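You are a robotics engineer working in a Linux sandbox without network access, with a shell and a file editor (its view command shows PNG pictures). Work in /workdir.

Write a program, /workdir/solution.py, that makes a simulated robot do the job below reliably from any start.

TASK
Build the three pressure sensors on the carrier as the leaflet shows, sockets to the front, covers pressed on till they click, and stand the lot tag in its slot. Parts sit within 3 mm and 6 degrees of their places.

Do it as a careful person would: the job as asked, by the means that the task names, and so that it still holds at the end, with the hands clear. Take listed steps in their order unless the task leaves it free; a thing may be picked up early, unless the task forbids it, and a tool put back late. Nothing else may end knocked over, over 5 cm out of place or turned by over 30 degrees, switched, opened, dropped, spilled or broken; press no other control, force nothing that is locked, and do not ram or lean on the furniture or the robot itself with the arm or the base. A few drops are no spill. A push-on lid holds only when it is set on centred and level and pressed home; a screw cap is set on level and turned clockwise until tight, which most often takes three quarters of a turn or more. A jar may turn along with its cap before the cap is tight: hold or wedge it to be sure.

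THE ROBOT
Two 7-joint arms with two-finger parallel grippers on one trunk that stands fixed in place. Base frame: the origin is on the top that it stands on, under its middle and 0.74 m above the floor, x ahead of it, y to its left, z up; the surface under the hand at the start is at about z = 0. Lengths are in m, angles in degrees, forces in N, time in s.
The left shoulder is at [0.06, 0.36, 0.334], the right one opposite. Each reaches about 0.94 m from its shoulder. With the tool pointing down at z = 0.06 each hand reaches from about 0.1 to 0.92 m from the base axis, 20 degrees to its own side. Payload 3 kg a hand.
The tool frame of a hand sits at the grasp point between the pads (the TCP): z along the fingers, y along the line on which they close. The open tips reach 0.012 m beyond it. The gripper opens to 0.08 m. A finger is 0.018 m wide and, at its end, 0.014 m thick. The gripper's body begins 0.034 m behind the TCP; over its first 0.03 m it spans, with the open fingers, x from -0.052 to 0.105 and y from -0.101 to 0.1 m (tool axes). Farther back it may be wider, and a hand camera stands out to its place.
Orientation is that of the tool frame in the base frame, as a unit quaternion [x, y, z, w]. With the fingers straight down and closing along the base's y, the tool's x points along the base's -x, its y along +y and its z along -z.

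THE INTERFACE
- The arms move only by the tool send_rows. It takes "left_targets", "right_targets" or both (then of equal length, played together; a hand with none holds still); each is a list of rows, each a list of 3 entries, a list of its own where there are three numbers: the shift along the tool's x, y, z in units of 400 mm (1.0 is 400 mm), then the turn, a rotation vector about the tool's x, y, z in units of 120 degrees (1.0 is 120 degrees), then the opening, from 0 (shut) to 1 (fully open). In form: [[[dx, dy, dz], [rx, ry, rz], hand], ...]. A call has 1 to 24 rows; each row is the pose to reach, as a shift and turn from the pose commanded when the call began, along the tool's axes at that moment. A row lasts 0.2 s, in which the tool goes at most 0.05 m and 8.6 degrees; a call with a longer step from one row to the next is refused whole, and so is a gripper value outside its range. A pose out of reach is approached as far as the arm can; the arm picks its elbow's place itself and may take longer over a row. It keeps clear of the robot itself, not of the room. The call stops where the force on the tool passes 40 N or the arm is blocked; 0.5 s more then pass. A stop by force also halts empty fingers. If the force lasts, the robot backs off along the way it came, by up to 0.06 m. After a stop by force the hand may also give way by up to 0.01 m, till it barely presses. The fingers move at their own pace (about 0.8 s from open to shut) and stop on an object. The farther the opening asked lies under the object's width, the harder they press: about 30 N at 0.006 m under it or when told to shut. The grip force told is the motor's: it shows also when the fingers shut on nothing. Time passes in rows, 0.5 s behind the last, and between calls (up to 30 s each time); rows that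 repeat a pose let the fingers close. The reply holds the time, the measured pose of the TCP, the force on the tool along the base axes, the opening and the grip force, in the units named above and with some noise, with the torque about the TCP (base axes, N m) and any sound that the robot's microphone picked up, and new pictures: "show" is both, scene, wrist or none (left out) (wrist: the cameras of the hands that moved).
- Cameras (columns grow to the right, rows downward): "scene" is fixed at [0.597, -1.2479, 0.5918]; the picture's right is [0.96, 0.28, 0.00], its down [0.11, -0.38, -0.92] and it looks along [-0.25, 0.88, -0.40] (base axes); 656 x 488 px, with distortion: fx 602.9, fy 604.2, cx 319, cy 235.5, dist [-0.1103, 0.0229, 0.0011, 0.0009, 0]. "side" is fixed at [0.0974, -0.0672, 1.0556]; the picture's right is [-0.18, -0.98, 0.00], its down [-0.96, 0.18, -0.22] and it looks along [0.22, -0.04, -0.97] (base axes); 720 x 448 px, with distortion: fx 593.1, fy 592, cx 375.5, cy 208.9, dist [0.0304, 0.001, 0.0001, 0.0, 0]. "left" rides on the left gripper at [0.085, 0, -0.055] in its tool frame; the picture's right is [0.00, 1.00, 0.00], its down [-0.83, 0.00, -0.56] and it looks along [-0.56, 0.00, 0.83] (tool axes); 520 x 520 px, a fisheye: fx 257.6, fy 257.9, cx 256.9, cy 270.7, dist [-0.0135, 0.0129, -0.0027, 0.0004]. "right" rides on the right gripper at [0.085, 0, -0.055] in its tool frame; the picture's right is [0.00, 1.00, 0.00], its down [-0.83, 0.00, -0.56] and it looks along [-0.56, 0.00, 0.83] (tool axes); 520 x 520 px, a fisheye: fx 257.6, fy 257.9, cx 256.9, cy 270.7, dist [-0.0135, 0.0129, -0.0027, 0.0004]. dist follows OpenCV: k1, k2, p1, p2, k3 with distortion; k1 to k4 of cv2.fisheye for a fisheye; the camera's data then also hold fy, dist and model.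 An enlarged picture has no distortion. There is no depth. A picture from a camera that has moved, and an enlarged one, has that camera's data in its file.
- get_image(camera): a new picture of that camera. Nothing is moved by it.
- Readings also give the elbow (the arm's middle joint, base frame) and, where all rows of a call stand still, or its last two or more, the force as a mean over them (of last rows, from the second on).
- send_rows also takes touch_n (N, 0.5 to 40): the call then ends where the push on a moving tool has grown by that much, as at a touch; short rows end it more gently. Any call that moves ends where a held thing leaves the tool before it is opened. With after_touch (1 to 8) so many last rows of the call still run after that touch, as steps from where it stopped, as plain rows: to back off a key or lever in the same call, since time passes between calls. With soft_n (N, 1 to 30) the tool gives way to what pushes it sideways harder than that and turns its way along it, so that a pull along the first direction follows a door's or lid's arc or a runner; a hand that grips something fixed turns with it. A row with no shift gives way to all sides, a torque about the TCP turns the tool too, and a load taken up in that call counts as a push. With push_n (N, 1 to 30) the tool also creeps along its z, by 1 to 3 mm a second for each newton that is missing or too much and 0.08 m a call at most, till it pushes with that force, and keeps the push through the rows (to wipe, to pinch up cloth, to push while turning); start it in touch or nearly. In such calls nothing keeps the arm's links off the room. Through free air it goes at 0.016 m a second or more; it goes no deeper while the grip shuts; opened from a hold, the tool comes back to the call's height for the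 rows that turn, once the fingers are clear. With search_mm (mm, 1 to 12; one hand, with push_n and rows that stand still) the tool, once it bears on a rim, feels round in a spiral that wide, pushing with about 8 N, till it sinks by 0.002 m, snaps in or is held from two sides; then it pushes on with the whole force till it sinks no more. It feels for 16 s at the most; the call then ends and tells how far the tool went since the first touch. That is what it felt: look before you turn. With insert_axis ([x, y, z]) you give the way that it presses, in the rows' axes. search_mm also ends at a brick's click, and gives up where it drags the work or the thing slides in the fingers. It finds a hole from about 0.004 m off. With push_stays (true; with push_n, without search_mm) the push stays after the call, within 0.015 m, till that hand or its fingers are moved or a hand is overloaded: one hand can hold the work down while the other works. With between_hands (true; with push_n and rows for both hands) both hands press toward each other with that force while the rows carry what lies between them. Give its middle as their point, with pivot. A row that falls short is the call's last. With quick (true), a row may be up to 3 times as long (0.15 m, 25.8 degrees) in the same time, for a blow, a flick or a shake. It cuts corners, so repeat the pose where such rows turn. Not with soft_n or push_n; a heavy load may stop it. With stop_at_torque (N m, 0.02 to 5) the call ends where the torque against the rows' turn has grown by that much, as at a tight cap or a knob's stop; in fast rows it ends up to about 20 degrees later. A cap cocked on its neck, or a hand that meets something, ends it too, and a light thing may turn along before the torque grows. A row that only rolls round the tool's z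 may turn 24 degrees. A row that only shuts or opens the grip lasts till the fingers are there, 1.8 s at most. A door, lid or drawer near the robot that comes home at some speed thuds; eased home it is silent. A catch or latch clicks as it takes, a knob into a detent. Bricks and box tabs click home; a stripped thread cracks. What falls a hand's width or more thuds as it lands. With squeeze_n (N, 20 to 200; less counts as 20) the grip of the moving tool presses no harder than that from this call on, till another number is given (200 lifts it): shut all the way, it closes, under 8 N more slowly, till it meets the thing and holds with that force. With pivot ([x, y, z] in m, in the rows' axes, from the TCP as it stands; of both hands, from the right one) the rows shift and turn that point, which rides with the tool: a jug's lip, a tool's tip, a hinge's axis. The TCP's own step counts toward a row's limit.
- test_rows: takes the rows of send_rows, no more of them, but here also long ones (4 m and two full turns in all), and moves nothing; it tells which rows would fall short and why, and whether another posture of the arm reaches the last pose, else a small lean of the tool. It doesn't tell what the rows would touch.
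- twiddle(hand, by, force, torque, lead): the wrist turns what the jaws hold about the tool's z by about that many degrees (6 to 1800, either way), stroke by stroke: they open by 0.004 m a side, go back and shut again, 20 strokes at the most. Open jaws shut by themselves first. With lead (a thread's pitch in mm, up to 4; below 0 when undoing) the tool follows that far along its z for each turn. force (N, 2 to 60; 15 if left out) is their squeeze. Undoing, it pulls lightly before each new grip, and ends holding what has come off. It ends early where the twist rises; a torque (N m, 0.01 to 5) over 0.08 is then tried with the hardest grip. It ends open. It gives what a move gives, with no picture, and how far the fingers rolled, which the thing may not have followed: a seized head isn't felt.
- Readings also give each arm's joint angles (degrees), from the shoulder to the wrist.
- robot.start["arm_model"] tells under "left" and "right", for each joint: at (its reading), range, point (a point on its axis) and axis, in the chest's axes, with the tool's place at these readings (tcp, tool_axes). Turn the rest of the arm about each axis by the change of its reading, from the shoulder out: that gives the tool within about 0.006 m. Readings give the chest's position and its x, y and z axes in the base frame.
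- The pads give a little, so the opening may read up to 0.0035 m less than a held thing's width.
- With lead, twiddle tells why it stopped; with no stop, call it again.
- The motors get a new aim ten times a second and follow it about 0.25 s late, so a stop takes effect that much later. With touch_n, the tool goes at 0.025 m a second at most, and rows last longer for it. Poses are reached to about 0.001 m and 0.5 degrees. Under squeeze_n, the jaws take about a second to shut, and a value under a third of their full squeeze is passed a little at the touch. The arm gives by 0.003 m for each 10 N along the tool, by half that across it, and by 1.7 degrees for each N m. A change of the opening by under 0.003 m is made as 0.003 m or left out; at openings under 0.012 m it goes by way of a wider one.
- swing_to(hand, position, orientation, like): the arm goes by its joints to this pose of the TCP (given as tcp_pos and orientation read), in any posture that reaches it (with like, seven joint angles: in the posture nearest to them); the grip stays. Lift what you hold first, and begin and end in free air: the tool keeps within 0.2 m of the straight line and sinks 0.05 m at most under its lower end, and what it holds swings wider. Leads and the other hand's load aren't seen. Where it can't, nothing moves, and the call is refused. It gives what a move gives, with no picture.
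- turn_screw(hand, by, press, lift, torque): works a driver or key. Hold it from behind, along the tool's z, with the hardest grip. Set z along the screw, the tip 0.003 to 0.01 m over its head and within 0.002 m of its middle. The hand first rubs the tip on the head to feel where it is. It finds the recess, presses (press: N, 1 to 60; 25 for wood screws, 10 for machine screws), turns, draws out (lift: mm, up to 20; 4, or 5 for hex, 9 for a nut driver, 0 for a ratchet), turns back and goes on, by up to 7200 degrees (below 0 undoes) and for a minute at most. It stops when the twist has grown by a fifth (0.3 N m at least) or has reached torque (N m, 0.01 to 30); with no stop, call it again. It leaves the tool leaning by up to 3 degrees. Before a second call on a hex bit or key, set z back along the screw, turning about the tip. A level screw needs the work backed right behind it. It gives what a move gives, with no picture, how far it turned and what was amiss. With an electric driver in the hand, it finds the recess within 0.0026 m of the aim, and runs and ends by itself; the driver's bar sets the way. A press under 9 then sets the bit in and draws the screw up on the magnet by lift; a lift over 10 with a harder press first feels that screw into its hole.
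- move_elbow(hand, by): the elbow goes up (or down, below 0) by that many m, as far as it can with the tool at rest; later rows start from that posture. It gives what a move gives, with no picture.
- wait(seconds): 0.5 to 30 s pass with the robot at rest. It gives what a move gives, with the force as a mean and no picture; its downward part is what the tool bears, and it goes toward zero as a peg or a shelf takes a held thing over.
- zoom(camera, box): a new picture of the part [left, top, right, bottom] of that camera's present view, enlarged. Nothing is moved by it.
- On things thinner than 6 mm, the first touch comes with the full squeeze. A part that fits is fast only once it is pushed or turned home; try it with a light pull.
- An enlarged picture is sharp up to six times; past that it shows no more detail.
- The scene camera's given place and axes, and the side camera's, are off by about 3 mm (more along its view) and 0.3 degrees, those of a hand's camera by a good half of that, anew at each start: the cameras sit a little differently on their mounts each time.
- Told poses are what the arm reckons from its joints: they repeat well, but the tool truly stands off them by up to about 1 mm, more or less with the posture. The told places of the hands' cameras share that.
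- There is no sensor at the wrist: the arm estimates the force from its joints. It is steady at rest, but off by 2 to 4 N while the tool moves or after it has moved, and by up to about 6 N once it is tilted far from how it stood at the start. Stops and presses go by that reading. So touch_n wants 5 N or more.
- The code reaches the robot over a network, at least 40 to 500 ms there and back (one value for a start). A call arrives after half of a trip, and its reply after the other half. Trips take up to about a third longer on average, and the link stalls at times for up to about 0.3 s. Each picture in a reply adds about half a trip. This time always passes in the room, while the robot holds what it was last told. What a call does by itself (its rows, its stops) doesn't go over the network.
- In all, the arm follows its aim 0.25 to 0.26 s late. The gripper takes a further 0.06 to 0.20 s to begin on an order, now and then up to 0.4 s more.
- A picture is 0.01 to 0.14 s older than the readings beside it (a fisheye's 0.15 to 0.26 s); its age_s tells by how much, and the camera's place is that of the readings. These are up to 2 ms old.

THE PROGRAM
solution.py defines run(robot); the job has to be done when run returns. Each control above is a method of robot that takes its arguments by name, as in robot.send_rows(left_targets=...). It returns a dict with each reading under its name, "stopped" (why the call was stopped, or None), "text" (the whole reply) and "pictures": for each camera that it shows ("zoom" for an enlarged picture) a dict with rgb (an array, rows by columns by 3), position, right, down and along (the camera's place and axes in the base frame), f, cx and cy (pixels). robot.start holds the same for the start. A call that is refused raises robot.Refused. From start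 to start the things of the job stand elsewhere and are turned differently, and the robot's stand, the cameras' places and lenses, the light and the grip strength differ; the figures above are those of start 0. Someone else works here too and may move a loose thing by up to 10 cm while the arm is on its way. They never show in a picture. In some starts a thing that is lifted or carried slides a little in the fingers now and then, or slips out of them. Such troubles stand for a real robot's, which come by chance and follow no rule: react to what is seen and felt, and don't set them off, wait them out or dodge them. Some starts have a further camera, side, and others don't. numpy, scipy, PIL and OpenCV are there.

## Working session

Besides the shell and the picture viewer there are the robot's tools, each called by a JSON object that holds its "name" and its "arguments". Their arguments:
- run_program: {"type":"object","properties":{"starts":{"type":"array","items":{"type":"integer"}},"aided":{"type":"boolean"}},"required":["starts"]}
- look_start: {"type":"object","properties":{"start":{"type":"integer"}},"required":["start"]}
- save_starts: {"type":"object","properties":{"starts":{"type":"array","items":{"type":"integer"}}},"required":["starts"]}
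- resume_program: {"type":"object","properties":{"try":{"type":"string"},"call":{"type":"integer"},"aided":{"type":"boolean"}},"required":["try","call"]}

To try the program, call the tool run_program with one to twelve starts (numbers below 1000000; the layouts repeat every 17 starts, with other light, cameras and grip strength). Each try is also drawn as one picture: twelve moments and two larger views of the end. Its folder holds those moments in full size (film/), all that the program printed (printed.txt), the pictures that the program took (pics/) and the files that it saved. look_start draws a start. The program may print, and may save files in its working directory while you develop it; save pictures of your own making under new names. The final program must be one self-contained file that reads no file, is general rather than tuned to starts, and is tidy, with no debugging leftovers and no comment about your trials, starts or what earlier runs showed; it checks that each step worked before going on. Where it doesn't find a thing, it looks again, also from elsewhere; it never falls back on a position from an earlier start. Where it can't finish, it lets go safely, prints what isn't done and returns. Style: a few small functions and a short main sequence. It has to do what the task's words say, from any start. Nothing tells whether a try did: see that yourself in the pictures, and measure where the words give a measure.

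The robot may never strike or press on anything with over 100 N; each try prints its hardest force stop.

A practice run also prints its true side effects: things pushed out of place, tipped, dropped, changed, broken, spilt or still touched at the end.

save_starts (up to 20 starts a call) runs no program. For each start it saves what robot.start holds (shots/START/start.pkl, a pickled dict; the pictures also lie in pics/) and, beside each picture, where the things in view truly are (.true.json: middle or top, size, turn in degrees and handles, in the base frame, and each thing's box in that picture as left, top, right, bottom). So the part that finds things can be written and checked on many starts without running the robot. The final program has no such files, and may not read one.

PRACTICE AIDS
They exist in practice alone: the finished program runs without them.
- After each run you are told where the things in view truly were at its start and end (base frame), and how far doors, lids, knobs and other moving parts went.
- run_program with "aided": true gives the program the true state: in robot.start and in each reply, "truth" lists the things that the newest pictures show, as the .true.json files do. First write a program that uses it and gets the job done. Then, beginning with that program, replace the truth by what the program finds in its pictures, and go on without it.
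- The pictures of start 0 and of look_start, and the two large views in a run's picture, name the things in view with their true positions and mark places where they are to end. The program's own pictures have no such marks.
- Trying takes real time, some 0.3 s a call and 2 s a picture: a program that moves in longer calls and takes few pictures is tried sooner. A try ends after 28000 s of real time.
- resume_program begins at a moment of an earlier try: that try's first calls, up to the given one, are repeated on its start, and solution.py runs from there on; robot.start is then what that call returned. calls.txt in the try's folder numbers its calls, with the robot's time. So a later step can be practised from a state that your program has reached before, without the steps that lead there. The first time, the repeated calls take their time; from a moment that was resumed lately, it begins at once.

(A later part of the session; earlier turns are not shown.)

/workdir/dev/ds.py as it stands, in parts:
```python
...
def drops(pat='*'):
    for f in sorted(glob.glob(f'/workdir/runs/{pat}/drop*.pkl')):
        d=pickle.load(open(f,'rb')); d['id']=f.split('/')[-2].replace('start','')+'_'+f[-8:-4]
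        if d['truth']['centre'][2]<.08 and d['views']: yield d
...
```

```bash
cd /workdir; cat dev/p4_job.py
```

```text
# ---------------------------------------------------------------- the things and how they are handled

CARRY_HEIGHT = 56
SURE = 0.42  # an outline that fits better than this is taken for the thing


def grip(tips, x=0, yaw=0, lean=0):
    """The tool's pose in a part's frame, with the finger tips this high above the part's foot."""
    return pose(x, 0, tips + 12 * np.cos(np.radians(lean)) + 9 * np.sin(np.radians(abs(lean))), yaw, lean) @ DOWN


@dataclass(eq=False)
class Kind:
    shape: Shape
    painted: float = 1  # the least share of it that shows its paint
    width: float = 0  # between the fingers
    entry: float = 0  # how high above its seat it may first touch something
    grips: tuple = ()  # those with which it can be set in, the best first
    detours: tuple = ()  # those with which it can only be moved to a better place
    turns: tuple = (0,)  # those about z that leave it the same
    shade: float = 1  # how bright it looks, for its paint


@dataclass(eq=False)
class Thing:
    name: str
    kind: Kind
    paint: str = None
    hand: Hand = None
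    host: "Thing" = None
    seat: np.ndarray = None  # in the host's frame
    pose: np.ndarray = None  # where it was last seen
    done: bool = False

    @property
    def shape(self):
        return self.kind.shape

    @property
    def goal(self):
        return self.host.pose @ self.seat


HOUSINGS = Kind(HOUSING, 0.65, 48, 7, [grip(11), *(grip(10, 21, lean=lean) for lean in (15, 25, 35, 45))],
                [grip(10, -21, 180, lean) for lean in (0, 25, 35)], shade=0.55)
CELLS = Kind(CELL, 0.4, 18, 4, [grip(4.2, yaw=90)],
             [*(grip(2, 2, lean=lean) for lean in (20, 35, 45)), grip(3.7, 2, lean=48)], sorted(range(-90, 91, 5), key=abs))
BOARDS = Kind(BOARD, 0.45, 14, 15, [grip(4.5, yaw=90)],
              [grip(4.5, yaw=yaw, lean=lean) for lean in (0, 20, 35, 45) for yaw in (0, 90, -90, 180)])
COVERS = Kind(COVER, 0.85, 54.6, 7, [grip(2), grip(2, -12), grip(2, -24), grip(2, -24, lean=-10),
                                     *(grip(1.5, 15, lean=lean) for lean in (20, 35))])
TAGS = Kind(TAG, 0.4, 50, 10, [grip(26, lean=lean) for lean in (0, 15, 25)], (), (0, 180))


class Bench:
    """What is known of the table. The parts are listed in the leaflet's order."""

    def __init__(self, left, right):
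        self.carrier, self.leaflet = Thing("carrier", Kind(CARRIER)), Thing("leaflet", Kind(LEAFLET))
        housings = [Thing(f"{paint} housing", HOUSINGS, paint, left, self.carrier, pose(0, y, PLATE))
                    for paint, y in zip(("white", "black", "blue"), NESTS)]
        cells = [Thing(f"cell of the {h.name}", CELLS, "brass", right, h, pose(z=3.5)) for h in housings]
        boards = [Thing(f"{paint} board", BOARDS, paint, right, h, pose(z=13))
                  for paint, h in zip(("red", "green", "yellow"), housings)]
        covers = [Thing(f"{h.paint} cover", COVERS, h.paint, left, h, pose(z=22.4)) for h in housings]
        tag = Thing("lot tag", TAGS, "yellow", right, self.carrier, pose(0, SLOT, PLATE, 90))
        self.parts = [*housings, *cells, *boards, *covers, tag]
        self.bare = np.zeros(TABLE_GRID.shape[:2], bool)

    def around(self, thing):
        return [(t.shape, t.pose) for t in (self.carrier, self.leaflet, *self.parts) if t.pose is not None and t is not thing]


# ---------------------------------------------------------------- finding


def lookout(y):
    return pose(370, np.clip(y, -450, 450), 250, pitch=10) @ DOWN


def park(hand):
    hand.swing(pose(LANE, 470 * hand.outward, HIGH) @ DOWN)


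def find_carrier(view):
    poses = [pose(*spot[:2], 0, yaw) @ pose(y=45) for spot in view.patches("orange", 250, 12)[:1] for yaw in range(-20, 21, 2)]
    return hunt(view, CARRIER, poses, grid(42, 3), 3, (10, 10, 1, 0.1, 0.1, 5))


def find_leaflet(views):
    trials = [hunt(view, LEAFLET, [pose(x, y, 0, yaw) for x in (470, 545) for yaw in range(-12, 13, 3)],
                   grid(40, 5), 5, (20, 20, 1, 0.1, 0.1, 5))[0] for view in views for y in range(-300, 301, 75)]
    return max(trials, key=lambda T: sum(len(view.outline(LEAFLET, T)[0]) * fit(view, LEAFLET, T, [1] * 6)[1] for view in views))


def level_under(view, part, T, bench):
    """The height of what the part stands on: table, carrier, holder or the holder's rails."""
    if view.painted(circle(part.shape.size.max() / 2 + 8, 0, *T[:2, 3]), "table").mean() > 0.3:
        return 0
    if CARRIER.gap(bench.carrier.pose, T[None, :3, 3] * (1, 1, 0)) < 1:
        return PLATE
    return 13 if part.kind is BOARDS else 6


def likeness(view, part, T, quality, bench):
    loose = [(t.shape, t.pose) for t in bench.parts if t.pose is not None and t is not part and not t.done]
    in_sight = len(view.outline(part.shape, T, loose)[0]) / len(part.shape.outline(T, view.eye))
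    painted = view.painted(carry(T, part.shape.skin), part.paint, part.kind.shade).mean()
    return quality * min(1, painted / part.kind.painted) * min(1, in_sight / 0.7)


def find(view, part, bench):
    """The best place for the part in a wide view, and how like the part that looks."""
    shape, best, spin = part.shape, (part.pose, 0.0), 0.01 if part.kind is CELLS else 8
    taken = [t for t in bench.parts if t is not part and t.pose is not None and (t.kind is part.kind or not t.done)]
    heading = 0 if part.pose is None else np.degrees(np.arctan2(*part.pose[1::-1, 0]))
    spots = [spot for spot in view.patches(part.paint, np.median(shape.size), 5 + shape.middle[2], part.kind.shade)
             if all(norm(spot - carry(t.pose, t.shape.middle)) > 20 for t in taken)]
    trials = [] if part.pose is None else [[part.pose @ pose(yaw=yaw) for yaw in (-spin, 0, spin)]]
    trials += [[pose(*spot[:2], 5, heading + yaw) for yaw in ([0] if part.kind is CELLS else range(-88, 89, 8))]
               for spot in spots[:24 if part.kind is CELLS else 6]]
    for poses in trials:
        T, quality = hunt(view, shape, poses, grid(12, 2), 2, (10, 10, 8, 0.1, 0.1, spin))
        if quality > best[1] and all(norm(T[:2, 3] - t.pose[:2, 3]) > 17 for t in taken):
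            sight, sink = T[:3, 3] - view.eye, T[2, 3] - level_under(view, part, T, bench)
            found = [fit(view, shape, pose(*-sight * sink / sight[2]) @ T, (3, 3, 0.1, 0.1, 0.1, spin / 2)),
                     (T, 0.7 * quality * (T[2, 3] > -2))]
            best = max(best, *((T, likeness(view, part, T, quality, bench)) for T, quality in found), key=lambda found: found[1])
        if best[1] > 0.65 and part.pose is not None:
            break
    return best


def survey(bench, left, right):
    """Looks over the whole table and notes where everything lies."""
    views = []
    for hand, y in ((right, -370), (left, 350), (left, 0)):
        hand.swing(lookout(y))
        views.append(hand.look())
        bench.bare |= views[-1].painted(TABLE_GRID, "table")
    bench.carrier.pose, quality = find_carrier(views[-1])
    bench.leaflet.pose = find_leaflet(views)
    for part in sorted(bench.parts, key=lambda part: -part.shape.size.max()):
        T, sureness = max((find(view, part, bench) for view in (views[part.hand is left], views[2])), key=lambda found: found[1])
        part.pose = T if sureness > SURE else None
    park(right)


def calibrate(hand, bench):
    """Finds how far the camera is off its given place, by looking at the carrier from two sides."""
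    carrier, rows, seen = bench.carrier, [], []
    for yaw in (0, -90 * hand.outward):
        hand.travel(carrier.pose @ pose(z=80, yaw=yaw) @ DOWN)
        view = hand.look()
        T, quality = hunt(view, CARRIER, [carrier.pose], grid(8, 2), 2, (5, 5, 5, 0.05, 0.05, 2), bench.around(carrier))
        if quality < SURE:
            raise Trouble("the carrier is not where it was seen")
        rows.append(np.hstack([np.eye(3)[:, :2], -hand.pose[:3, :3]]))
        seen.append(T[:3, 3])
    solution = np.linalg.lstsq(np.vstack(rows), np.hstack(seen), rcond=None)[0]
    hand.camera_error = solution[2:]
    carrier.pose = pose(*np.append(solution[:2], 0) - T[:3, 3]) @ T


def locate(part, bench):
    """Looks for the part from where the hand is, then from higher up and from elsewhere."""
    hand = part.hand
    last = [] if part.pose is None else [part.pose[1, 3]]
    for y in [None, *last, 180 * hand.outward, 400 * hand.outward, -100 * hand.outward]:
        if y is not None:
            hand.swing(lookout(y))
        T, sureness = find(hand.look(), part, bench)
        if sureness > SURE:
            part.pose = T
            return
    raise Trouble("it is nowhere to be seen")


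# ---------------------------------------------------------------- taking and setting


def is_free(tool, opening, part, bench):
    hand = hand_shapes(tool, opening) + [(CAMERAS, tool)]
    return (all(carry(T, shape.corners)[:, 2].min() > 0.5 for shape, T in hand)
            and all(gap(shape, T, other, place) > (8 if other is LEAFLET else 0.5)
                    for other, place in bench.around(part) for shape, T in hand))


def hover(T):
    return raised(T, CARRY_HEIGHT - T[2, 3])


def approach(T, G):
    """From where the hand comes to a part at T: from above and, as far as it leans, a little from behind."""
    tool = hover(T) @ G
    return pose(*-20 * tool[:2, 2]) @ tool


def choose_grip(part, bench):
    """A grip that is free and in reach, the part's pose that it refers to, and the opening for it."""
    hand, kind = part.hand, part.kind
    for grips, spare in ((kind.grips, 6), (kind.detours, 6), (kind.detours, 0)):
        direct = grips is kind.grips
        options = [(G, [part.pose @ pose(yaw=turn)] + [part.goal] * direct) for G, turn in product(grips, kind.turns)]
        rooms = [min(ROOMY, *(round(hand.room(T @ G)) for T in places)) for G, places in options]
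        for room, (G, places) in sorted(zip(rooms, options), key=lambda option: -option[0]):
            if room < CRAMPED:
                break
            openings = [o for o in (min(80, kind.width + 20), kind.width + 7) if is_free(places[0] @ G, o, part, bench)]
            if openings and hand.reaches([tool for T in places for tool in (approach(T, G), T @ G, approach(T, G))], spare):
                return G, places[0], openings[0], direct
    raise Trouble("there is no way to grip it")


def take(part, bench):
    """Picks the part up, and tells whether it can be set in with this grip."""
    hand = part.hand
    if hand.twisted:
        hand.swing(lookout(part.pose[1, 3]))
    for _ in range(6):
        G, part.pose, hand.opening, direct = choose_grip(part, bench)
        hand.travel(approach(part.pose, G))
        locate(part, bench)
        aim = approach(part.pose, G)
        if norm(aim[:3, 3] - hand.pose[:3, 3]) < 12 and norm(turn_between(aim, hand.pose)) < 10:
            break
    else:
        raise Trouble("it does not stay in sight")
    tool = part.pose @ G
    hand.move(aim, raised(aim, -5))
    hand.feel_to(tool)
    if hand.pose[2, 3] > tool[2, 3] + 2.5:
        raise Trouble("the hand met something on its way down")
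    hand.set_fingers(0)
    hand.load = inv(hand.pose) @ part.pose
    hand.load[1, 3] = 0
    hand.move(aim)
    check_load(part)
    return direct


def holds(part):
    return part.hand.load is not None and -4 < part.hand.width - part.kind.width < 3


def check_load(part):
    if not holds(part):
        raise Trouble("it is not between the fingers")


def free_spots(part, bench):
    """Poses on the bare table at which the part is easy to grip, the nearest first."""
    hand, room = part.hand, int((part.shape.size.max() + 50) / CELL_SIZE)
    bare = (cv2.blur(bench.bare.astype(np.float32), (room, room)) > 0.97) & (abs(TABLE_GRID[..., 1]) < 560)
    spots = TABLE_GRID[::4, ::4][bare[::4, ::4]]
    for spot in sorted(spots, key=lambda spot: norm(spot[:2] - hand.pose[:2, 3])):
        T = pose(*spot)
        tools = T @ inv(hand.load), T @ part.kind.grips[0]
        if (250 < spot[0] < 520 and all(hand.room(tool) > ROOMY for tool in tools)
                and all(gap(part.shape, T, *other) > 20 for other in bench.around(part))
                and all(is_free(tool, 80, part, bench) for tool in tools)
                and hand.reaches([hover(T) @ inv(hand.load), *tools])):
            yield T


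def lower(part, goal, feel_round=False):
    """Lowers the part by touch, and tells whether it got down to the goal."""
    hand = part.hand
    tool = goal @ inv(hand.load)
    hand.move(hover(goal) @ inv(hand.load))
    if hand.feel_to(raised(tool, part.kind.entry + 4)):
        hand.feel_to(raised(tool, -4), step=1.5)
    if feel_round and hand.pose[2, 3] > tool[2, 3] + 2.5:
        hand.feel_round()
    return hand.pose[2, 3] < tool[2, 3] + 2.5


def lift(hand):
    hand.move(hover(hand.pose @ hand.load) @ inv(hand.load))


def release(part):
    hand = part.hand
    part.pose, hand.load = hand.pose @ hand.load, None
    hand.set_fingers(part.kind.width + 7)
    hand.rise_to(hand.pose[2, 3] + CARRY_HEIGHT - part.pose[2, 3])


def set_down(part, bench):
    hand = part.hand
    for goal in free_spots(part, bench):
        hand.travel(hover(goal) @ inv(hand.load))
        check_load(part)
        if lower(part, goal):
            return release(part)
        lift(hand)
    raise Trouble("there is no room to set it down")


def sight_host(view, part, bench):
    host = part.host
    T, quality = fit(view, host.shape, host.pose, (3, 3, 1, 0.05, 0.05, 1), bench.around(host), 1.8)
    if quality < 0.35:
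        raise Trouble(f"the {host.name} is not where it was")
    host.pose = T


def sight_load(view, part):
    """Measures how the part lies between the fingers."""
    hand = part.hand
    along_sight = (hand.pose @ pose(pitch=-50))[:3, :3]
    slack = (3, 1, 0.1, 0.1, 1, 0.1) if part.kind is CELLS else (5, 1, 5, 0.5, 8, 0.5)
    T, quality = fit(view, part.shape, hand.pose @ hand.load, slack, axes=along_sight)
    if quality < 0.6:
        poses = [hand.pose @ pose(pitch=pitch) @ hand.load for pitch in range(-24, 25, 6)]
        shifts = grid(14, 2)[:, [0, 2, 1]] @ hand.pose[:3, :3].T
        T, quality = max((T, quality), hunt(view, part.shape, poses, shifts, 2, slack, axes=along_sight), key=lambda found: found[1])
    if quality < 0.35:
        raise Trouble("it can't be made out between the fingers")
    part.pose, hand.load = T, inv(hand.pose) @ T


def set_in(part, bench):
    hand = part.hand
    for attempt in range(3):
        if attempt:
            lift(hand)
        hand.travel(hover(part.goal) @ inv(hand.load))
        view = hand.look(raised(part.goal, 20)[:3, 3])
        check_load(part)
        sight_load(view, part)
        sight_host(view, part, bench)
        if lower(part, part.goal, feel_round=attempt > 0):
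            break
    release(part)


def is_seated(part, bench):
    view = part.hand.look(carry(part.goal, part.shape.middle))
    sight_host(view, part, bench)
    slack = (2, 2, 0.1, 2, 2, 0.1) if part.kind is CELLS else (2, 2, 2, 2, 2, 2)
    poses = [pose(*shift) @ part.goal for shift in grid(1.2, 1.2)]
    part.pose, quality = hunt(view, part.shape, poses, np.zeros((1, 3)), 1.2, slack, bench.around(part))
    return quality > SURE and norm(part.pose[:3, 3] - part.goal[:3, 3]) < 2.2 and norm(turn_between(part.goal, part.pose)) < 4


def press(cover):
    """Presses on the cover's middle with the shut fingers till it clicks."""
    hand, top = cover.hand, cover.goal @ grip(10)
    hand.travel(raised(top, 30))
    hand.set_fingers(0)
    if hand.feel_to(raised(top, 5)):
        hand.feel_to(raised(top, -4), step=1.5)
    for _ in range(8):
        if hand.clicked or hand.force[2] > 31:
            break
        hand.move(raised(hand.pose, -2), step=1)
    hand.move(raised(top, 50))
    if not hand.clicked:
        raise Trouble("it did not click")


def empty_hand(part, bench):
    hand = part.hand
    hand.rest()
    if holds(part):
        lift(hand)
        set_down(part, bench)
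    elif hand.load is not None:
        part.pose, hand.load = hand.pose @ hand.load, None
    hand.rise_to(90)
    hand.set_fingers(80)


def mount(part, bench):
    for attempt in range(6):
        try:
            if attempt or part.pose is None:
                empty_hand(part, bench)
                locate(part, bench)
            part.hand.clicked = False
            if not take(part, bench):
                set_down(part, bench)
                if not take(part, bench):
                    raise Trouble("it is still out of reach")
            set_in(part, bench)
            if not is_seated(part, bench):
                raise Trouble("it is not in its seat")
            if part.kind is COVERS:
                press(part)
            part.done = True
            return
        except Trouble as trouble:
            print(f"{part.name}: {trouble}")
    empty_hand(part, bench)
    raise Trouble(f"the {part.name} could not be put in")


def run(robot):
    left, right = Hand(robot, "left"), Hand(robot, "right")
    bench = Bench(left, right)
    try:
        survey(bench, left, right)
        for hand in (left, right):
            calibrate(hand, bench)
            park(hand)
        for hand, parts in groupby(bench.parts, key=lambda part: part.hand):
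            for part in parts:
                mount(part, bench)
            park(hand)
    except (Trouble, robot.Refused) as trouble:
        print(trouble)
        print("Not done:", ", ".join(part.name for part in bench.parts if not part.done))
```

```bash
cd /workdir/dev; for f in dbg0.py dbg1.py drop.py ds.py off.py t10.py t11.py rep.py sub.py mont.py exp.sh truth.py; do echo "#### $f"; cat $f; done; ls ../runs; ls ../runs/025; ls ../runs/025/* | head -60
```

```text
#### dbg0.py


# ======== debug
np.set_printoptions(suppress=True,precision=1,linewidth=200)
def ypr(T): return np.r_[T[:3,3],Rotation.from_matrix(T[:3,:3]).as_euler('ZYX',degrees=True)].round(1)
def draw(view,items,name,scale=1.5,gain=1.2):
    im=cv2.resize((255*(view.camera['rgb'][...,::-1]/255.)**(1/gain)).astype(np.uint8),None,fx=scale,fy=scale,interpolation=cv2.INTER_CUBIC)
    for k,(sh,T) in enumerate(items):
        E=sh.outline(T,view.eye,view.screens+[i for i in items if i[1] is not T]); E=E[view.shows(E).all(1)]
        for a,b in ((view.project(E)+.5)*scale-.5)*16:
            cv2.line(im,tuple((a*.8+b*.2).astype(int)),tuple((a*.2+b*.8).astype(int)),[(0,255,0),(255,0,255),(0,255,255)][k%3],1,cv2.LINE_AA,4)
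    cv2.imwrite(name+'.png',im[::-1,::-1])
#### dbg1.py


# ======== debug wrappers
import time as _time
_log=open('log.txt','w'); _trace=open('trace.txt','w'); _n=[0]; _things=[]; _truth={}; _t=[0]
def _say(*a): print(f'{_t[0]:.0f}s c{_n[0]}',*a,file=_log,flush=True)
class _Robot:
    def __init__(s,r): s.r=r; s.start=r.start; s.Refused=r.Refused; s.note(r.start)
    def note(s,r):
        for t in r.get('truth') or []: _truth[t['name'],len([1 for u in r['truth'][:r['truth'].index(t)] if u['name']==t['name']])]=t
        s.truth=r.get('truth') or getattr(s,'truth',[])
    def __getattr__(s,k):
        def f(**kw):
            r=getattr(s.r,k)(**kw); _n[0]+=1; _t[0]=r.get('time',_t[0]); s.note(r)
            h=[l for l in r['text'].split('\n') if l.startswith('heard')]
            if h: _say('   ',k,h)
            if r.get('stopped') and 'as much as was asked' not in r['stopped']: _say('   ',k,'STOP',r['stopped'][:200])
            if k=='test_rows' and 'every row' not in r['text']: _say("    test",r["text"][5:110].replace('\n',' '))
            if k in('send_rows','move_elbow','swing_to'):
                side=kw.get('hand') or ('left' if 'left_targets' in kw else 'right')
                T=pose(*1000*np.array(r[side+'_tcp_pos'])); T[:3,:3]=Rotation.from_quat(r[side+'_orientation']).as_matrix()
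                w=wrist(T)-BASES[side]; e=1000*np.array(r[side+'_elbow']); d=e[:2]-BASES[side]
                print(f'{_t[0]:.0f}s c{_n[0]}',k[:4],side[0],ypr(T@DOWN).round().astype(int),'wr',int(norm(w)),'elbow',e.astype(int),'side',int((w[0]*d[1]-w[1]*d[0])/norm(w)),np.round(r[side+'_joint angles']).astype(int),np.round(r[side+'_wrist_force']),'STOP' if r['stopped'] else '',file=_trace,flush=True)
            if k=='send_rows':
                extra=[l for l in r['text'].split('\n') if not l.startswith(('left','right','chest','time','heard','stopped','head'))]
                if extra: _say('    extra',extra)
            return r
        return f
def _true(part,T):
    k=part.name.split()[0] if part.name.startswith('cell') else part.name.split()[-1]
    c=[t for t in _rob[0].truth if t['name'].endswith(k) and (k in('cell','tag') or t['name'].startswith(part.paint))]
    if not c or T is None: return ''
    m=carry(T,part.shape.corners.min(0)/2+part.shape.corners.max(0)/2); t=min(c,key=lambda t:norm(np.array(t['centre'])*1000-m))
    return f"| est-true {(m-np.array(t['centre'])*1000).round(1)} yaw {t['yaw']+90} tilt {t['tilt']}"
_rob=[]; _q=[0]; _view=[None]
def _wrap(name,after):
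    f=globals()[name]
    def g(*a,**k):
        try: r=f(*a,**k)
        except Trouble as e: _say('  !',name,e); after(None,*a); raise
        after(r,*a); return r
    globals()[name]=g
def _fitq(r,view,*a): _q[0]=round(float(r[1]),2); _view[0]=view
_wrap('fit',_fitq)
def _pic(view,items,tag): draw(view,items,f'd{_n[0]:03}_{tag}',1)
def _find(r,view,part,things):
    if view.eye[2]<280 or _t[0]>30 or r[1]>.3: _say(' find',part.name,None if r[0] is None else ypr(r[0]),round(r[1],2),_true(part,r[0]))
    if r[1] and _t[0]>30: _pic(view,[(part.shape,r[0])],'find')
_wrap('find',_find)
_wrap('find_carrier',lambda r,v:_say('carrier',ypr(r[0]),round(r[1],2)))
_wrap('find_leaflet',lambda r,v:_say('leaflet',ypr(r)))
_wrap('calibrate',lambda r,h,t:_say('cal',h.side,h.camera_error,ypr(t.carrier.pose)))
_wrap('choose_grip',lambda r,p,t:r and _say(' grip',p.name,ypr(r[0]@DOWN),'tool',ypr(r[1]@r[0]@DOWN),r[2]))
_wrap('take',lambda r,p,t:_say(' took',p.name,'w',round(p.hand.width,1),None if p.hand.load is None else ypr(DOWN@p.hand.load)))
def _load(r,view,p): _say(' load',ypr(DOWN@p.hand.load),_q[0],'w',round(p.hand.width,1),_true(p,p.pose))
_wrap('sight_load',_load)
def _host(r,view,p,t): _say(' host',ypr(p.host.pose),_q[0]); _pic(view,[(p.shape,p.pose),(p.host.shape,p.host.pose)],'host')
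_wrap('sight_host',_host)
_wrap('lower',lambda r,p,g:_say(' lower',r,ypr(inv(g)@p.hand.pose@p.hand.load),'F',p.hand.force,bool(p.hand.stopped)))
def _seat(r,p,t): _say(' SEATED' if r else ' NOT SEATED',p.name,ypr(inv(p.goal)@p.pose),_q[0],_true(p,p.pose)); _pic(_view[0],[(p.shape,p.pose),(p.host.shape,p.host.pose)],'seat')
_wrap('is_seated',_seat)
_wrap('press',lambda r,p:_say(' press',p.hand.clicked))
_run=run
def run(robot):
    _rob.append(_Robot(robot)); t0=_time.time(); _run(_rob[0]); _say('cpu',round(_time.process_time()),'wall',round(_time.time()-t0))
#### drop.py


# ======== practice: let parts fall on the way, to exercise the recovery
import pickle
_rng=np.random.default_rng(); _drop={'left':None,'part':None,'seen':set(),'bench':None}
DROP_P=globals().get('DROP_P',1.0)
_take0=take
def take(part,bench,*a):
    _drop.update(part=part,bench=bench,left=None)
    if part.name not in _drop['seen'] and _rng.random()<(DROP_P if part.kind is not TAGS else 1):
        _drop['left']=0 if _rng.random()<.2 else int(_rng.integers(1,15))
    _drop['seen'].add(part.name)
    return _take0(part,bench,*a)
_ga=_Robot.__getattr__
def _ga2(s,k):
    f=_ga(s,k)
    if k!='send_rows': return f
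    def g(**kw):
        key=[q for q in kw if q.endswith('targets')][0]; p=_drop['part']; rows=kw[key]
        if _drop['left'] is None or p.hand.load is None or rows[0][2]>0: return f(**kw)
        n=_drop['left']
        if 'touch_n' in kw: n=0; rows=[[[0,0,0],[0,0,0],0]]*3; kw={}
        if n>=len(rows): _drop['left']-=len(rows); return f(**kw)
        rows=[[a,b,(p.kind.width+8)/80 if i>=n else 0] for i,(a,b,c) in enumerate(rows[:n+3])]
        _drop['left']=None; r=f(**{**kw,key:rows}); r['stopped']='let fall in practice'; _drop['fell']=p
        _say('    FELL',p.name,np.round(1000*np.array(r[p.hand.side+'_tcp_pos'])))
        return r
    return g
_Robot.__getattr__=_ga2
def _entry(part,at):
    k='cell' if part.kind is CELLS else part.name.split()[-1]
    c=[t for t in _rob[0].truth if t['name'].endswith(k) and (k in('cell','tag') or t['name'].startswith(part.paint))]
    if k=='cell': c=[t for t in c if all(norm(np.array(t['centre'][:2])*1000-o.pose[:2,3])>8 for o in _drop['bench'].parts if o.kind is CELLS and o is not part and o.pose is not None)]
    return min(c,key=lambda t:norm(np.array(t['centre'])*1000-at),default=None)
_empty0=empty_hand
def empty_hand(part,bench):
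    _empty0(part,bench)
    if _drop.pop('fell',None) is part:
        h=part.hand; at=h.pose[:3,3]; recs=[]
        for i in range(2):
            if i: h.swing(lookout(at[1]))
            wide=h.look(); t=_entry(part,at)
            if t and (i or wide.shows(np.array(t['centre'])*1000)):
                z=h.look(np.array(t['centre'])*1000); recs.append(dict(wide=wide.camera,zoom=z.camera,tool=h.pose,width=h.width,err=h.camera_error))
                if not GATHER: break
        _say('    LANDED',part.name,t and (np.round(np.array(t['centre'])*1000),t['yaw'],'tilt',t['tilt'],t['foot_top_z']))
        if t: pickle.dump(dict(name=part.name,truth=t,views=recs,bench={o.name:(o.pose,o.done) for o in (bench.carrier,bench.leaflet,*bench.parts)}),open(f'drop{_n[0]:04}.pkl','wb'))
        _drop['tilt']=t['tilt'] if t else 999
        if GATHER and _drop['tilt']>20: raise _Skip()
class _Skip(Exception): pass
GATHER=True
_mount0=mount
def mount(part,bench):
    if not (part.host is bench.carrier or part.host.done): return
    try: _mount0(part,bench)
    except _Skip: part.pose=None
    except Trouble as e: _say('  ! GAVE UP',e)
#### ds.py
import pickle,glob,cv2,numpy as np
def drops(pat='*'):
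    for f in sorted(glob.glob(f'/workdir/runs/{pat}/drop*.pkl')):
        d=pickle.load(open(f,'rb')); d['id']=f.split('/')[-2].replace('start','')+'_'+f[-8:-4]
        if d['truth']['centre'][2]<.08 and d['views']: yield d
def sheet(ims,name,cols=5,size=320):
    out=np.zeros((-(-len(ims)//cols)*size,cols*size,3),np.uint8)
    for i,(im,t) in enumerate(ims):
        im=cv2.resize(im,(size,size),interpolation=cv2.INTER_AREA)
        for k,tt in enumerate(t.split('\n')):
            cv2.putText(im,tt,(2,13+14*k),0,.45,(0,0,0),3); cv2.putText(im,tt,(2,13+14*k),0,.45,(0,255,255),1)
        out[i//cols*size:(i//cols+1)*size,i%cols*size:(i%cols+1)*size]=im
    cv2.imwrite(name,out)
if __name__=='__main__':
    sheet([(d['views'][0]['zoom']['rgb'][::-1,::-1,::-1].copy(),f"{d['id']} {d['name'][:14]}\ntilt {d['truth']['tilt']} {d['truth']['centre']}") for d in drops() if d['truth']['tilt']>3],'/workdir/v/a.png')
#### off.py
import sys; sys.path.insert(0,'/workdir/dev')
from truth import *
from mont import mont
import time
exec(open('/workdir/dev/p1_shapes.py').read()+open('/workdir/dev/p2_vision.py').read())
np.set_printoptions(suppress=True,precision=2,linewidth=200)
CAM_R=np.array([[0,1,0],[-0.8268,0,-0.5626],[-0.5626,0,0.8268]])
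def tool_of(pic):
    A=np.array([pic[k] for k in ('right','down','along')]); R=A.T@CAM_R
    T=np.eye(4); T[:3,:3]=R; T[:3,3]=pic['position']*1000-R@(85,0,-55); return T
def hand_at(T,w): return [(PALM,T),(FINGER,T@pose(y=w/2)),(FINGER,T@pose(y=-w/2,yaw=180))]
def view_of(path,w=80):
    p=loadpic(path); return View(p,0,hand_at(tool_of(p),w))
SH={'housing':HOUSING,'cover':COVER,'board':BOARD,'cell':CELL,'tag':TAG,'leaflet':LEAFLET}
def true_pose(t):
    k=t['name'].split()[-1]; c=np.array(t['centre'])*1000
    return pose(c[0],c[1],t['foot_top_z'][0]*1000,t['yaw']+90)@pose({'housing':7,'leaflet':-96.5}.get(k,0))
def draw(view,items,scale=2,gain=1.2):
    im=cv2.resize((255*(view.camera['rgb'][...,::-1]/255.)**(1/gain)).astype(np.uint8),None,fx=scale,fy=scale,interpolation=cv2.INTER_CUBIC)
    for sh,T,*col in items:
        E=sh.outline(T,view.eye,[] if sh in (PALM,FINGER) else view.screens); E=E[view.shows(E).all(1)]
        for a,b in ((view.project(E)+.5)*scale-.5)*16:
            cv2.line(im,tuple((a*.85+b*.15).astype(int)),tuple((a*.15+b*.85).astype(int)),col[0] if col else (0,255,0),1,cv2.LINE_AA,4)
    return im[::-1,::-1].copy()
def ypr(T): return np.r_[T[:3,3],Rotation.from_matrix(T[:3,:3]).as_euler('ZYX',degrees=True)]
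def surveys(s): 
    d=sorted(glob.glob(f'/workdir/runs/008_start{s}'))[0]
    return [view_of(f) for f in sorted(glob.glob(d+'/pics/*.png')) if '000_' not in f]
def surveys(s):
    d=[d for d in sorted(glob.glob(f'/workdir/runs/0*_start{s}')) if d.split('/')[-1][:3] in('021','024','025')][-1]
    return [view_of(f) for f in sorted(glob.glob(d+'/pics/*.png')) if '000_' not in f][:3]
#### t10.py
exec(open('/workdir/dev/off.py').read()+'\nclass Hand: pass\nDOWN=pose(pitch=180)\n'+open('/workdir/dev/p4_job.py').read())
from ds import *
def setup(d,k=0,key='zoom'):
    b=Bench('L','R'); all_={t.name:t for t in (b.carrier,b.leaflet,*b.parts)}
    for n,(T,done) in d['bench'].items(): all_[n].pose,all_[n].done=T,done
    r=d['views'][k]; return b,all_[d['name']],View(r[key],r['tool'][:3,:3]@r['err'],hand_at(r['tool'],r['width']))
def tilt(T): return np.degrees(np.arccos(np.clip(T[2,2],-1,1)))
def centre(sh,T): return carry(T,(sh.corners.min(0)+sh.corners.max(0))/2)
def sphere(n):
    k=np.arange(n)+.5
    return np.degrees(np.stack([np.arccos(1-2*k/n),k*np.pi*(3-5**.5)],1))
def anyhow(view,part,at,bench,N=150,fits=24):
    sh=part.shape; sight=unit(at-view.eye); base=turned(np.degrees(np.arccos(-sight[2]))*unit(np.cross((0,0,1),-sight)))
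    poses=[]
    for polar,az in (sphere(N) if part.kind is not CELLS else [(p,0) for p in range(0,181,15)]):
        R=base@pose(pitch=polar)@pose(yaw=az)@pose(*-sh.middle)
        h=6-carry(R,sh.corners)[:,2].min()
        poses.append(pose(*at+sight*(h-at[2])/sight[2])@R)
    step=2 if part.kind is CELLS else 3
    return hunt(view,sh,poses,grid(12,step)@base[:3,:3].T,step,(10,10,10,15,15,15),bench.around(part),spins=range(0,360,10),fits=fits)
def merit(view,part,T,q,bench):
    n=len(view.outline(part.shape,T,bench.around(part))[0])
    return n*(q-.35)

def case(a):
    global BASE,KEEP
    d,BASE,KEEP,N,fits=a; t=d['truth']; rng=np.random.default_rng(int(d['id'][-4:]))
    b,p,v=setup(d); c=np.array(t['centre'])*1000; t0=time.time()
    F=anyhow(v,p,c+np.r_[rng.uniform(-6,6,2),0],b,N,fits)
    F=[fit(v,p.shape,T,(10,10,10,15,15,15),b.around(p),2) for T,q in F]
    ok=[abs(tilt(T)-t['tilt'])<8 and norm(centre(p.shape,T)-c)<(9 if p.kind is CELLS else 5) for T,q in F]
    M=[merit(v,p,*f,b) for f in F]; i=int(np.argmax(M))
    return d['id'],F,ok,M,time.time()-t0
if 'LIB' not in globals():
    from multiprocessing import Pool; cv2.setNumThreads(1)
    D=[d for d in drops() if d['truth']['tilt']>3]
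    for cfg in eval(sys.argv[1]):
        with Pool(2) as P: R=P.map(case,[(d,*cfg) for d in D])
        print(cfg,'t',round(np.mean([r[4] for r in R]),1),' '.join((str(r[2].index(True)) if any(r[2]) else '-')+('' if r[2][int(np.argmax(r[3]))] else '!') for r in R),flush=True)
    pickle.dump(R,open('/tmp/R.pkl','wb'))
#### t11.py
LIB=1; exec(open('/workdir/dev/t10.py').read())
R=pickle.load(open('/tmp/R.pkl','rb')); D={d['id']:d for d in drops()}; ims=[]
for id,F,ok,M,_ in R:
    i=int(np.argmax(M))
    if ok[i]: continue
    d=D[id]; b,p,v=setup(d); c=np.array(d['truth']['centre'])*1000
    js=[j for j in range(len(F)) if ok[j]]; J=[i]+([max(js,key=lambda j:M[j])] if js else [])
    print(id,p.name[:12],d['truth']['tilt'],' | '.join(f"tilt {tilt(F[j][0]):.0f} err {(centre(p.shape,F[j][0])-c).round()} q {F[j][1]:.2f} M {M[j]:.1f} low {carry(F[j][0],p.shape.corners)[:,2].min():.0f}" for j in J))
    ims+=[(draw(v,[(p.shape,F[j][0])],1,1.4),f"{id} {ok[j]}") for j in J]
sheet(ims,'/workdir/v/a.png',6,260)
#### rep.py
import sys,glob,re,numpy as np
for d in sorted(glob.glob(f'/workdir/runs/{sys.argv[1]}_*'),key=lambda d:int(d.split('start')[1])):
    print('==',d.split('/')[-1],end=' ')
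    try:
        L=open(d+'/trace.txt').read().split('\n')[:-1]
        E=np.array([[int(v) for v in re.search(r'elbow \[(.*?)\]',l).group(1).split()] for l in L])
        i=abs(E[:,1]).argmax(); k=E[:,2].argmin()
        print('t',L[-1].split()[0],'elbow max|y|',E[i],L[i].split()[1],'min z',E[k],L[k].split()[1])
        for l in open(d+'/log.txt'):
            if ('STOP' in l and 'it sank' not in l) or '  !' in l and 'check_load' not in l or 'NOT SEATED' in l or 'lower False' in l: print('  ',l.strip().replace('; the commanded pose is now the measured one','')[:150])
    except Exception as e: print(e)
#### sub.py
def sub(f,a,b):
    s=open(f).read(); assert s.count(a)==1,(f,a,s.count(a)); open(f,'w').write(s.replace(a,b))
def put(f,name,text):
    """replace top-level def name by text"""
    import re
    s=open(f).read(); m=re.search(r'^def '+name+r'\(.*?(?=^\S|\Z)',s[:],re.S|re.M) 
    i=s.index('\ndef '+name+'(')+1; j=re.search(r'\n\n\n|\Z',s[i:]).start()+i
    open(f,'w').write(s[:i]+text.strip('\n')+(s[j:] if j<len(s) else '\n'))
#### mont.py
import sys, cv2, numpy as np
def mont(ims, cols, size=None):
    if size: ims=[cv2.resize(i,(size,int(size*i.shape[0]/i.shape[1])),interpolation=cv2.INTER_AREA if size<i.shape[1] else cv2.INTER_CUBIC) for i in ims]
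    h=max(i.shape[0] for i in ims); w=max(i.shape[1] for i in ims)
    rows=(len(ims)+cols-1)//cols
    out=np.zeros((rows*h,cols*w,3),np.uint8)
    for k,i in enumerate(ims):
        if i.ndim==2: i=cv2.cvtColor(i,cv2.COLOR_GRAY2BGR)
        out[k//cols*h:k//cols*h+i.shape[0],k%cols*w:k%cols*w+i.shape[1]]=i
    return out
if __name__=='__main__':
    out,cols,size,rot=sys.argv[1],int(sys.argv[2]),int(sys.argv[3]),int(sys.argv[4])
    ims=[]
    for f in sys.argv[5:]:
        i=cv2.imread(f)
        if rot: i=i[::-1,::-1].copy()
        cv2.putText(i,f.split('/')[-1][:-4],(4,14),0,0.45,(0,255,255),1)
        ims.append(i)
    cv2.imwrite(out,mont(ims,cols,size))
#### exp.sh
#!/bin/bash
cd /workdir/dev; cat p1_shapes.py p2_vision.py p3_hand.py p4_job.py dbg0.py $1 > ../solution.py; cd /tmp && python3 -c "
import runpy; runpy.run_path('/workdir/solution.py')"
#### truth.py
import json,glob,pickle,numpy as np
def things(i):
    T={}
    for f in glob.glob(f'/workdir/shots/{i}/pics/*.true.json'):
        for t in json.load(open(f))['things']:
            T[(t['name'],tuple(t['centre']))]=t
    return [T[k] for k in sorted(T)]
def loadpic(path):
    import cv2
    c=json.load(open(path[:-4]+'.json'))
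    c={k:(np.array(v) if isinstance(v,list) else v) for k,v in c.items()}
    c['rgb']=cv2.imread(path)[...,::-1].copy()
    return c
002_start0
003_start0
004_start0
005_start0
006_start0
007_start0
008_start17
008_start18
008_start19
008_start20
008_start21
008_start22
008_start23
008_start24
008_start25
009_start0
010_start0
011_start0
012_start0
013_start0
014_start0
015_start0
016_start1
016_start2
016_start3
016_start4
017_start2
018_start4
019_start2
020_start0
021_start2
021_start3
021_start4
021_start6
022_start2
023_start2
024_start10
024_start2
024_start3
024_start5
024_start7
024_start8
025_start0
025_start1
025_start11
025_start12
025_start13
025_start14
025_start15
025_start16
025_start9ls: cannot access '../runs/025': No such file or directory
ls: cannot access '../runs/025/*': No such file or directory
```

```bash
cd /workdir/dev; diff old/p2_v2.py p2_vision.py; diff old/p1_v2.py p1_shapes.py; diff old/p4_job_v3.py p4_job.py; nproc; free -g
```

```text
111c111
<         T = pose(*middle + axes @ step[:3]) @ turned(axes @ step[3:]) @ pose(*-middle) @ T
---
>         T = pose(*axes @ step[:3]) @ about(middle, axes @ step[3:]) @ T
116,117c116,117
< def hunt(view, shape, poses, shifts, step, slack, others=(), axes=np.eye(3)):
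<     """Tries each of the poses at each of the shifts, and fits the best few."""
---
> def hunt(view, shape, poses, shifts, step, slack, others=(), axes=np.eye(3), spins=(0,), fits=4):
>     """Tries the poses at each of the shifts and spins about the line of sight. Gives the fits of the best few."""
121,126c121,132
<         if len(edges) >= 6:
<             points, side = edges.mean(1) + shifts[:, None], across * max(0.7 * step, view.pixel(T[:3, 3]))
<             a, b = view.colours(points + side), view.colours(points - side)
<             change = norm(a - b, axis=2) / ((a + b).mean(2) / 2 + 25)
<             score = (change / (change + 0.4)).mean(1)
<             trials.append((score.max(), pose(*shifts[score.argmax()]) @ T))
---
>         if len(edges) < 6:
>             continue
>         middle = carry(T, shape.middle)
>         turns = Rotation.from_rotvec(np.outer(spins, unit(middle - view.eye)), degrees=True)
>         points, side = (rays @ turns.inv().as_matrix() for rays in (edges.mean(1) - middle, across))
>         points, side = middle + points + shifts[:, None, None], side * max(0.7 * step, view.pixel(middle))
>         a, b = view.colours(points + side), view.colours(points - side)
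>         change = norm(a - b, axis=-1) / ((a + b).mean(-1) / 2 + 25)
>         score = (change / (change + 0.4) - BASE).sum(-1)
>         for k in np.argsort(-score.max(0))[:KEEP]:
>             shift = shifts[score[:, k].argmax()]
>             trials.append((score[:, k].max(), pose(*shift) @ about(middle, turns[k].as_rotvec(degrees=True)) @ T))
128,129c134
<     fits = [fit(view, shape, T, slack, others, 1.2 * step, axes) for _, T in trials[:4]]
<     return max(fits, key=lambda f: f[1], default=(np.eye(4), 0.0))
---
>     return [fit(view, shape, T, slack, others, 1.2 * step, axes) for _, T in trials[:fits]]
32a33,40
> def about(point, vector):
>     return pose(*point) @ turned(vector) @ pose(*-point)
> 
> 
> def unit(vector):
>     return vector / norm(vector)
> 
> 
141c149
<               [oblong(-18, 2, -18, 18, 10), circle(4, 10, x=22, n=8)])
---
>               [oblong(-18, 2, -18, 18, 10), circle(4, 10, x=22, n=8), oblong(-34.6, 34.6, -24.6, 24.6, 0)])
145c153
< TAG = Shape([block(-1.5, 1.5, -25, 25, 0, 42, 0.6)])
---
> TAG = Shape([block(-1.5, 1.5, -25, 25, 0, 42, 0.6)], mirrored(np.array([(1.5, 0, 35.5), (1.5, 11.5, 35.5)])))
2
               total        used        free      shared  buff/cache   available
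Mem:               3           0           3           0           0           3
Swap:              0           0           0
```

```bash
cd /workdir/dev; rm -f ../v/a.png; python3 ds.py; python3 -c "
from ds import *
import collections
D=list(drops())
print(len(D))
for k in ('housing','cell','board','cover','tag'):
    print(k,[d['truth']['tilt'] for d in D if (d['name'].startswith('cell') if k=='cell' else d['name'].endswith(k) and not d['name'].startswith('cell'))])
"; python3 rep.py 024
```

```text
62
housing [0, 13, 12, 0, 34, 0, 90, 0, 0, 15, 0, 0, 0, 0, 0, 9, 16, 90, 10, 0, 57]
cell [0, 0, 0, 0, 0, 0, 90, 180, 0, 0, 0]
board [26, 16, 0, 0, 0, 0, 0, 39, 0, 0, 0]
cover [140, 0, 0, 0, 44, 0, 0, 0, 0, 9]
tag [0, 0, 13, 0, 0, 0, 0, 90, 88]
== 024_start2 t 629s elbow max|y| [ 191 -429  625] c34 min z [264 201 533] c89
== 024_start3 t 834s elbow max|y| [ 270 -449  568] c122 min z [ 321 -345  528] c191
   151s c83     send_rows STOP stopped in row 2 (left hand): the held thing left the tool
   151s c83   ! take it is not between the fingers
   446s c257     send_rows STOP stopped in row 8 (right hand): the held thing left the tool
   475s c275  lower False [ 0.2  0.4  2.8 -0.   0.4 -0.3] F [-0.7 -0.9  0. ] True
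   501s c291     send_rows STOP stopped in row 2 (right hand): the held thing left the tool
   501s c291   ! take it is not between the fingers
   577s c338     send_rows STOP stopped in row 8 (right hand): the held thing left the tool
   617s c363     send_rows STOP stopped in row 11 (right hand): the force on the tool passed its limit at 40 N (the readings are from after the stop)
   617s c363   ! take the hand met something on its way down
   642s c379   ! take the hand met something on its way down
   731s c438   ! take it does not stay in sight
   805s c485   ! take the hand met something on its way down
   830s c501   ! take the hand met something on its way down
== 024_start5 t 552s elbow max|y| [ 203 -437  617] c138 min z [301 265 532] c50
   434s c281   ! take it is not between the fingers
== 024_start7 t 541s elbow max|y| [207 455 608] c264 min z [ 306 -300  539] c146
== 024_start8 t 550s elbow max|y| [ 246 -448  587] c109 min z [279 241 545] c71
   194s c125  lower False [-0.8  1.1  5.  -0.2  0.4  0. ] F [0.5 0.8 1.2] True
   259s c173  lower False [-0.2  1.   6.2 -0.1  0.1  0.2] F [ 0.8 -2.   1.4] True
== 024_start10 t 340s elbow max|y| [172 469 620] c67 min z [ 285 -428  561] c113
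   186s c124     send_rows STOP stopped in row 14 (right hand): the held thing left the tool
   222s c152   ! choose_grip there is no way to grip it
   222s c152   ! take there is no way to grip it
   268s c189   ! choose_grip there is no way to grip it
   268s c189   ! take there is no way to grip it
   286s c203   ! choose_grip there is no way to grip it
   286s c203   ! take there is no way to grip it
   310s c222   ! choose_grip there is no way to grip it
   310s c222   ! take there is no way to grip it
   334s c241   ! choose_grip there is no way to grip it
   334s c241   ! take there is no way to grip it
```

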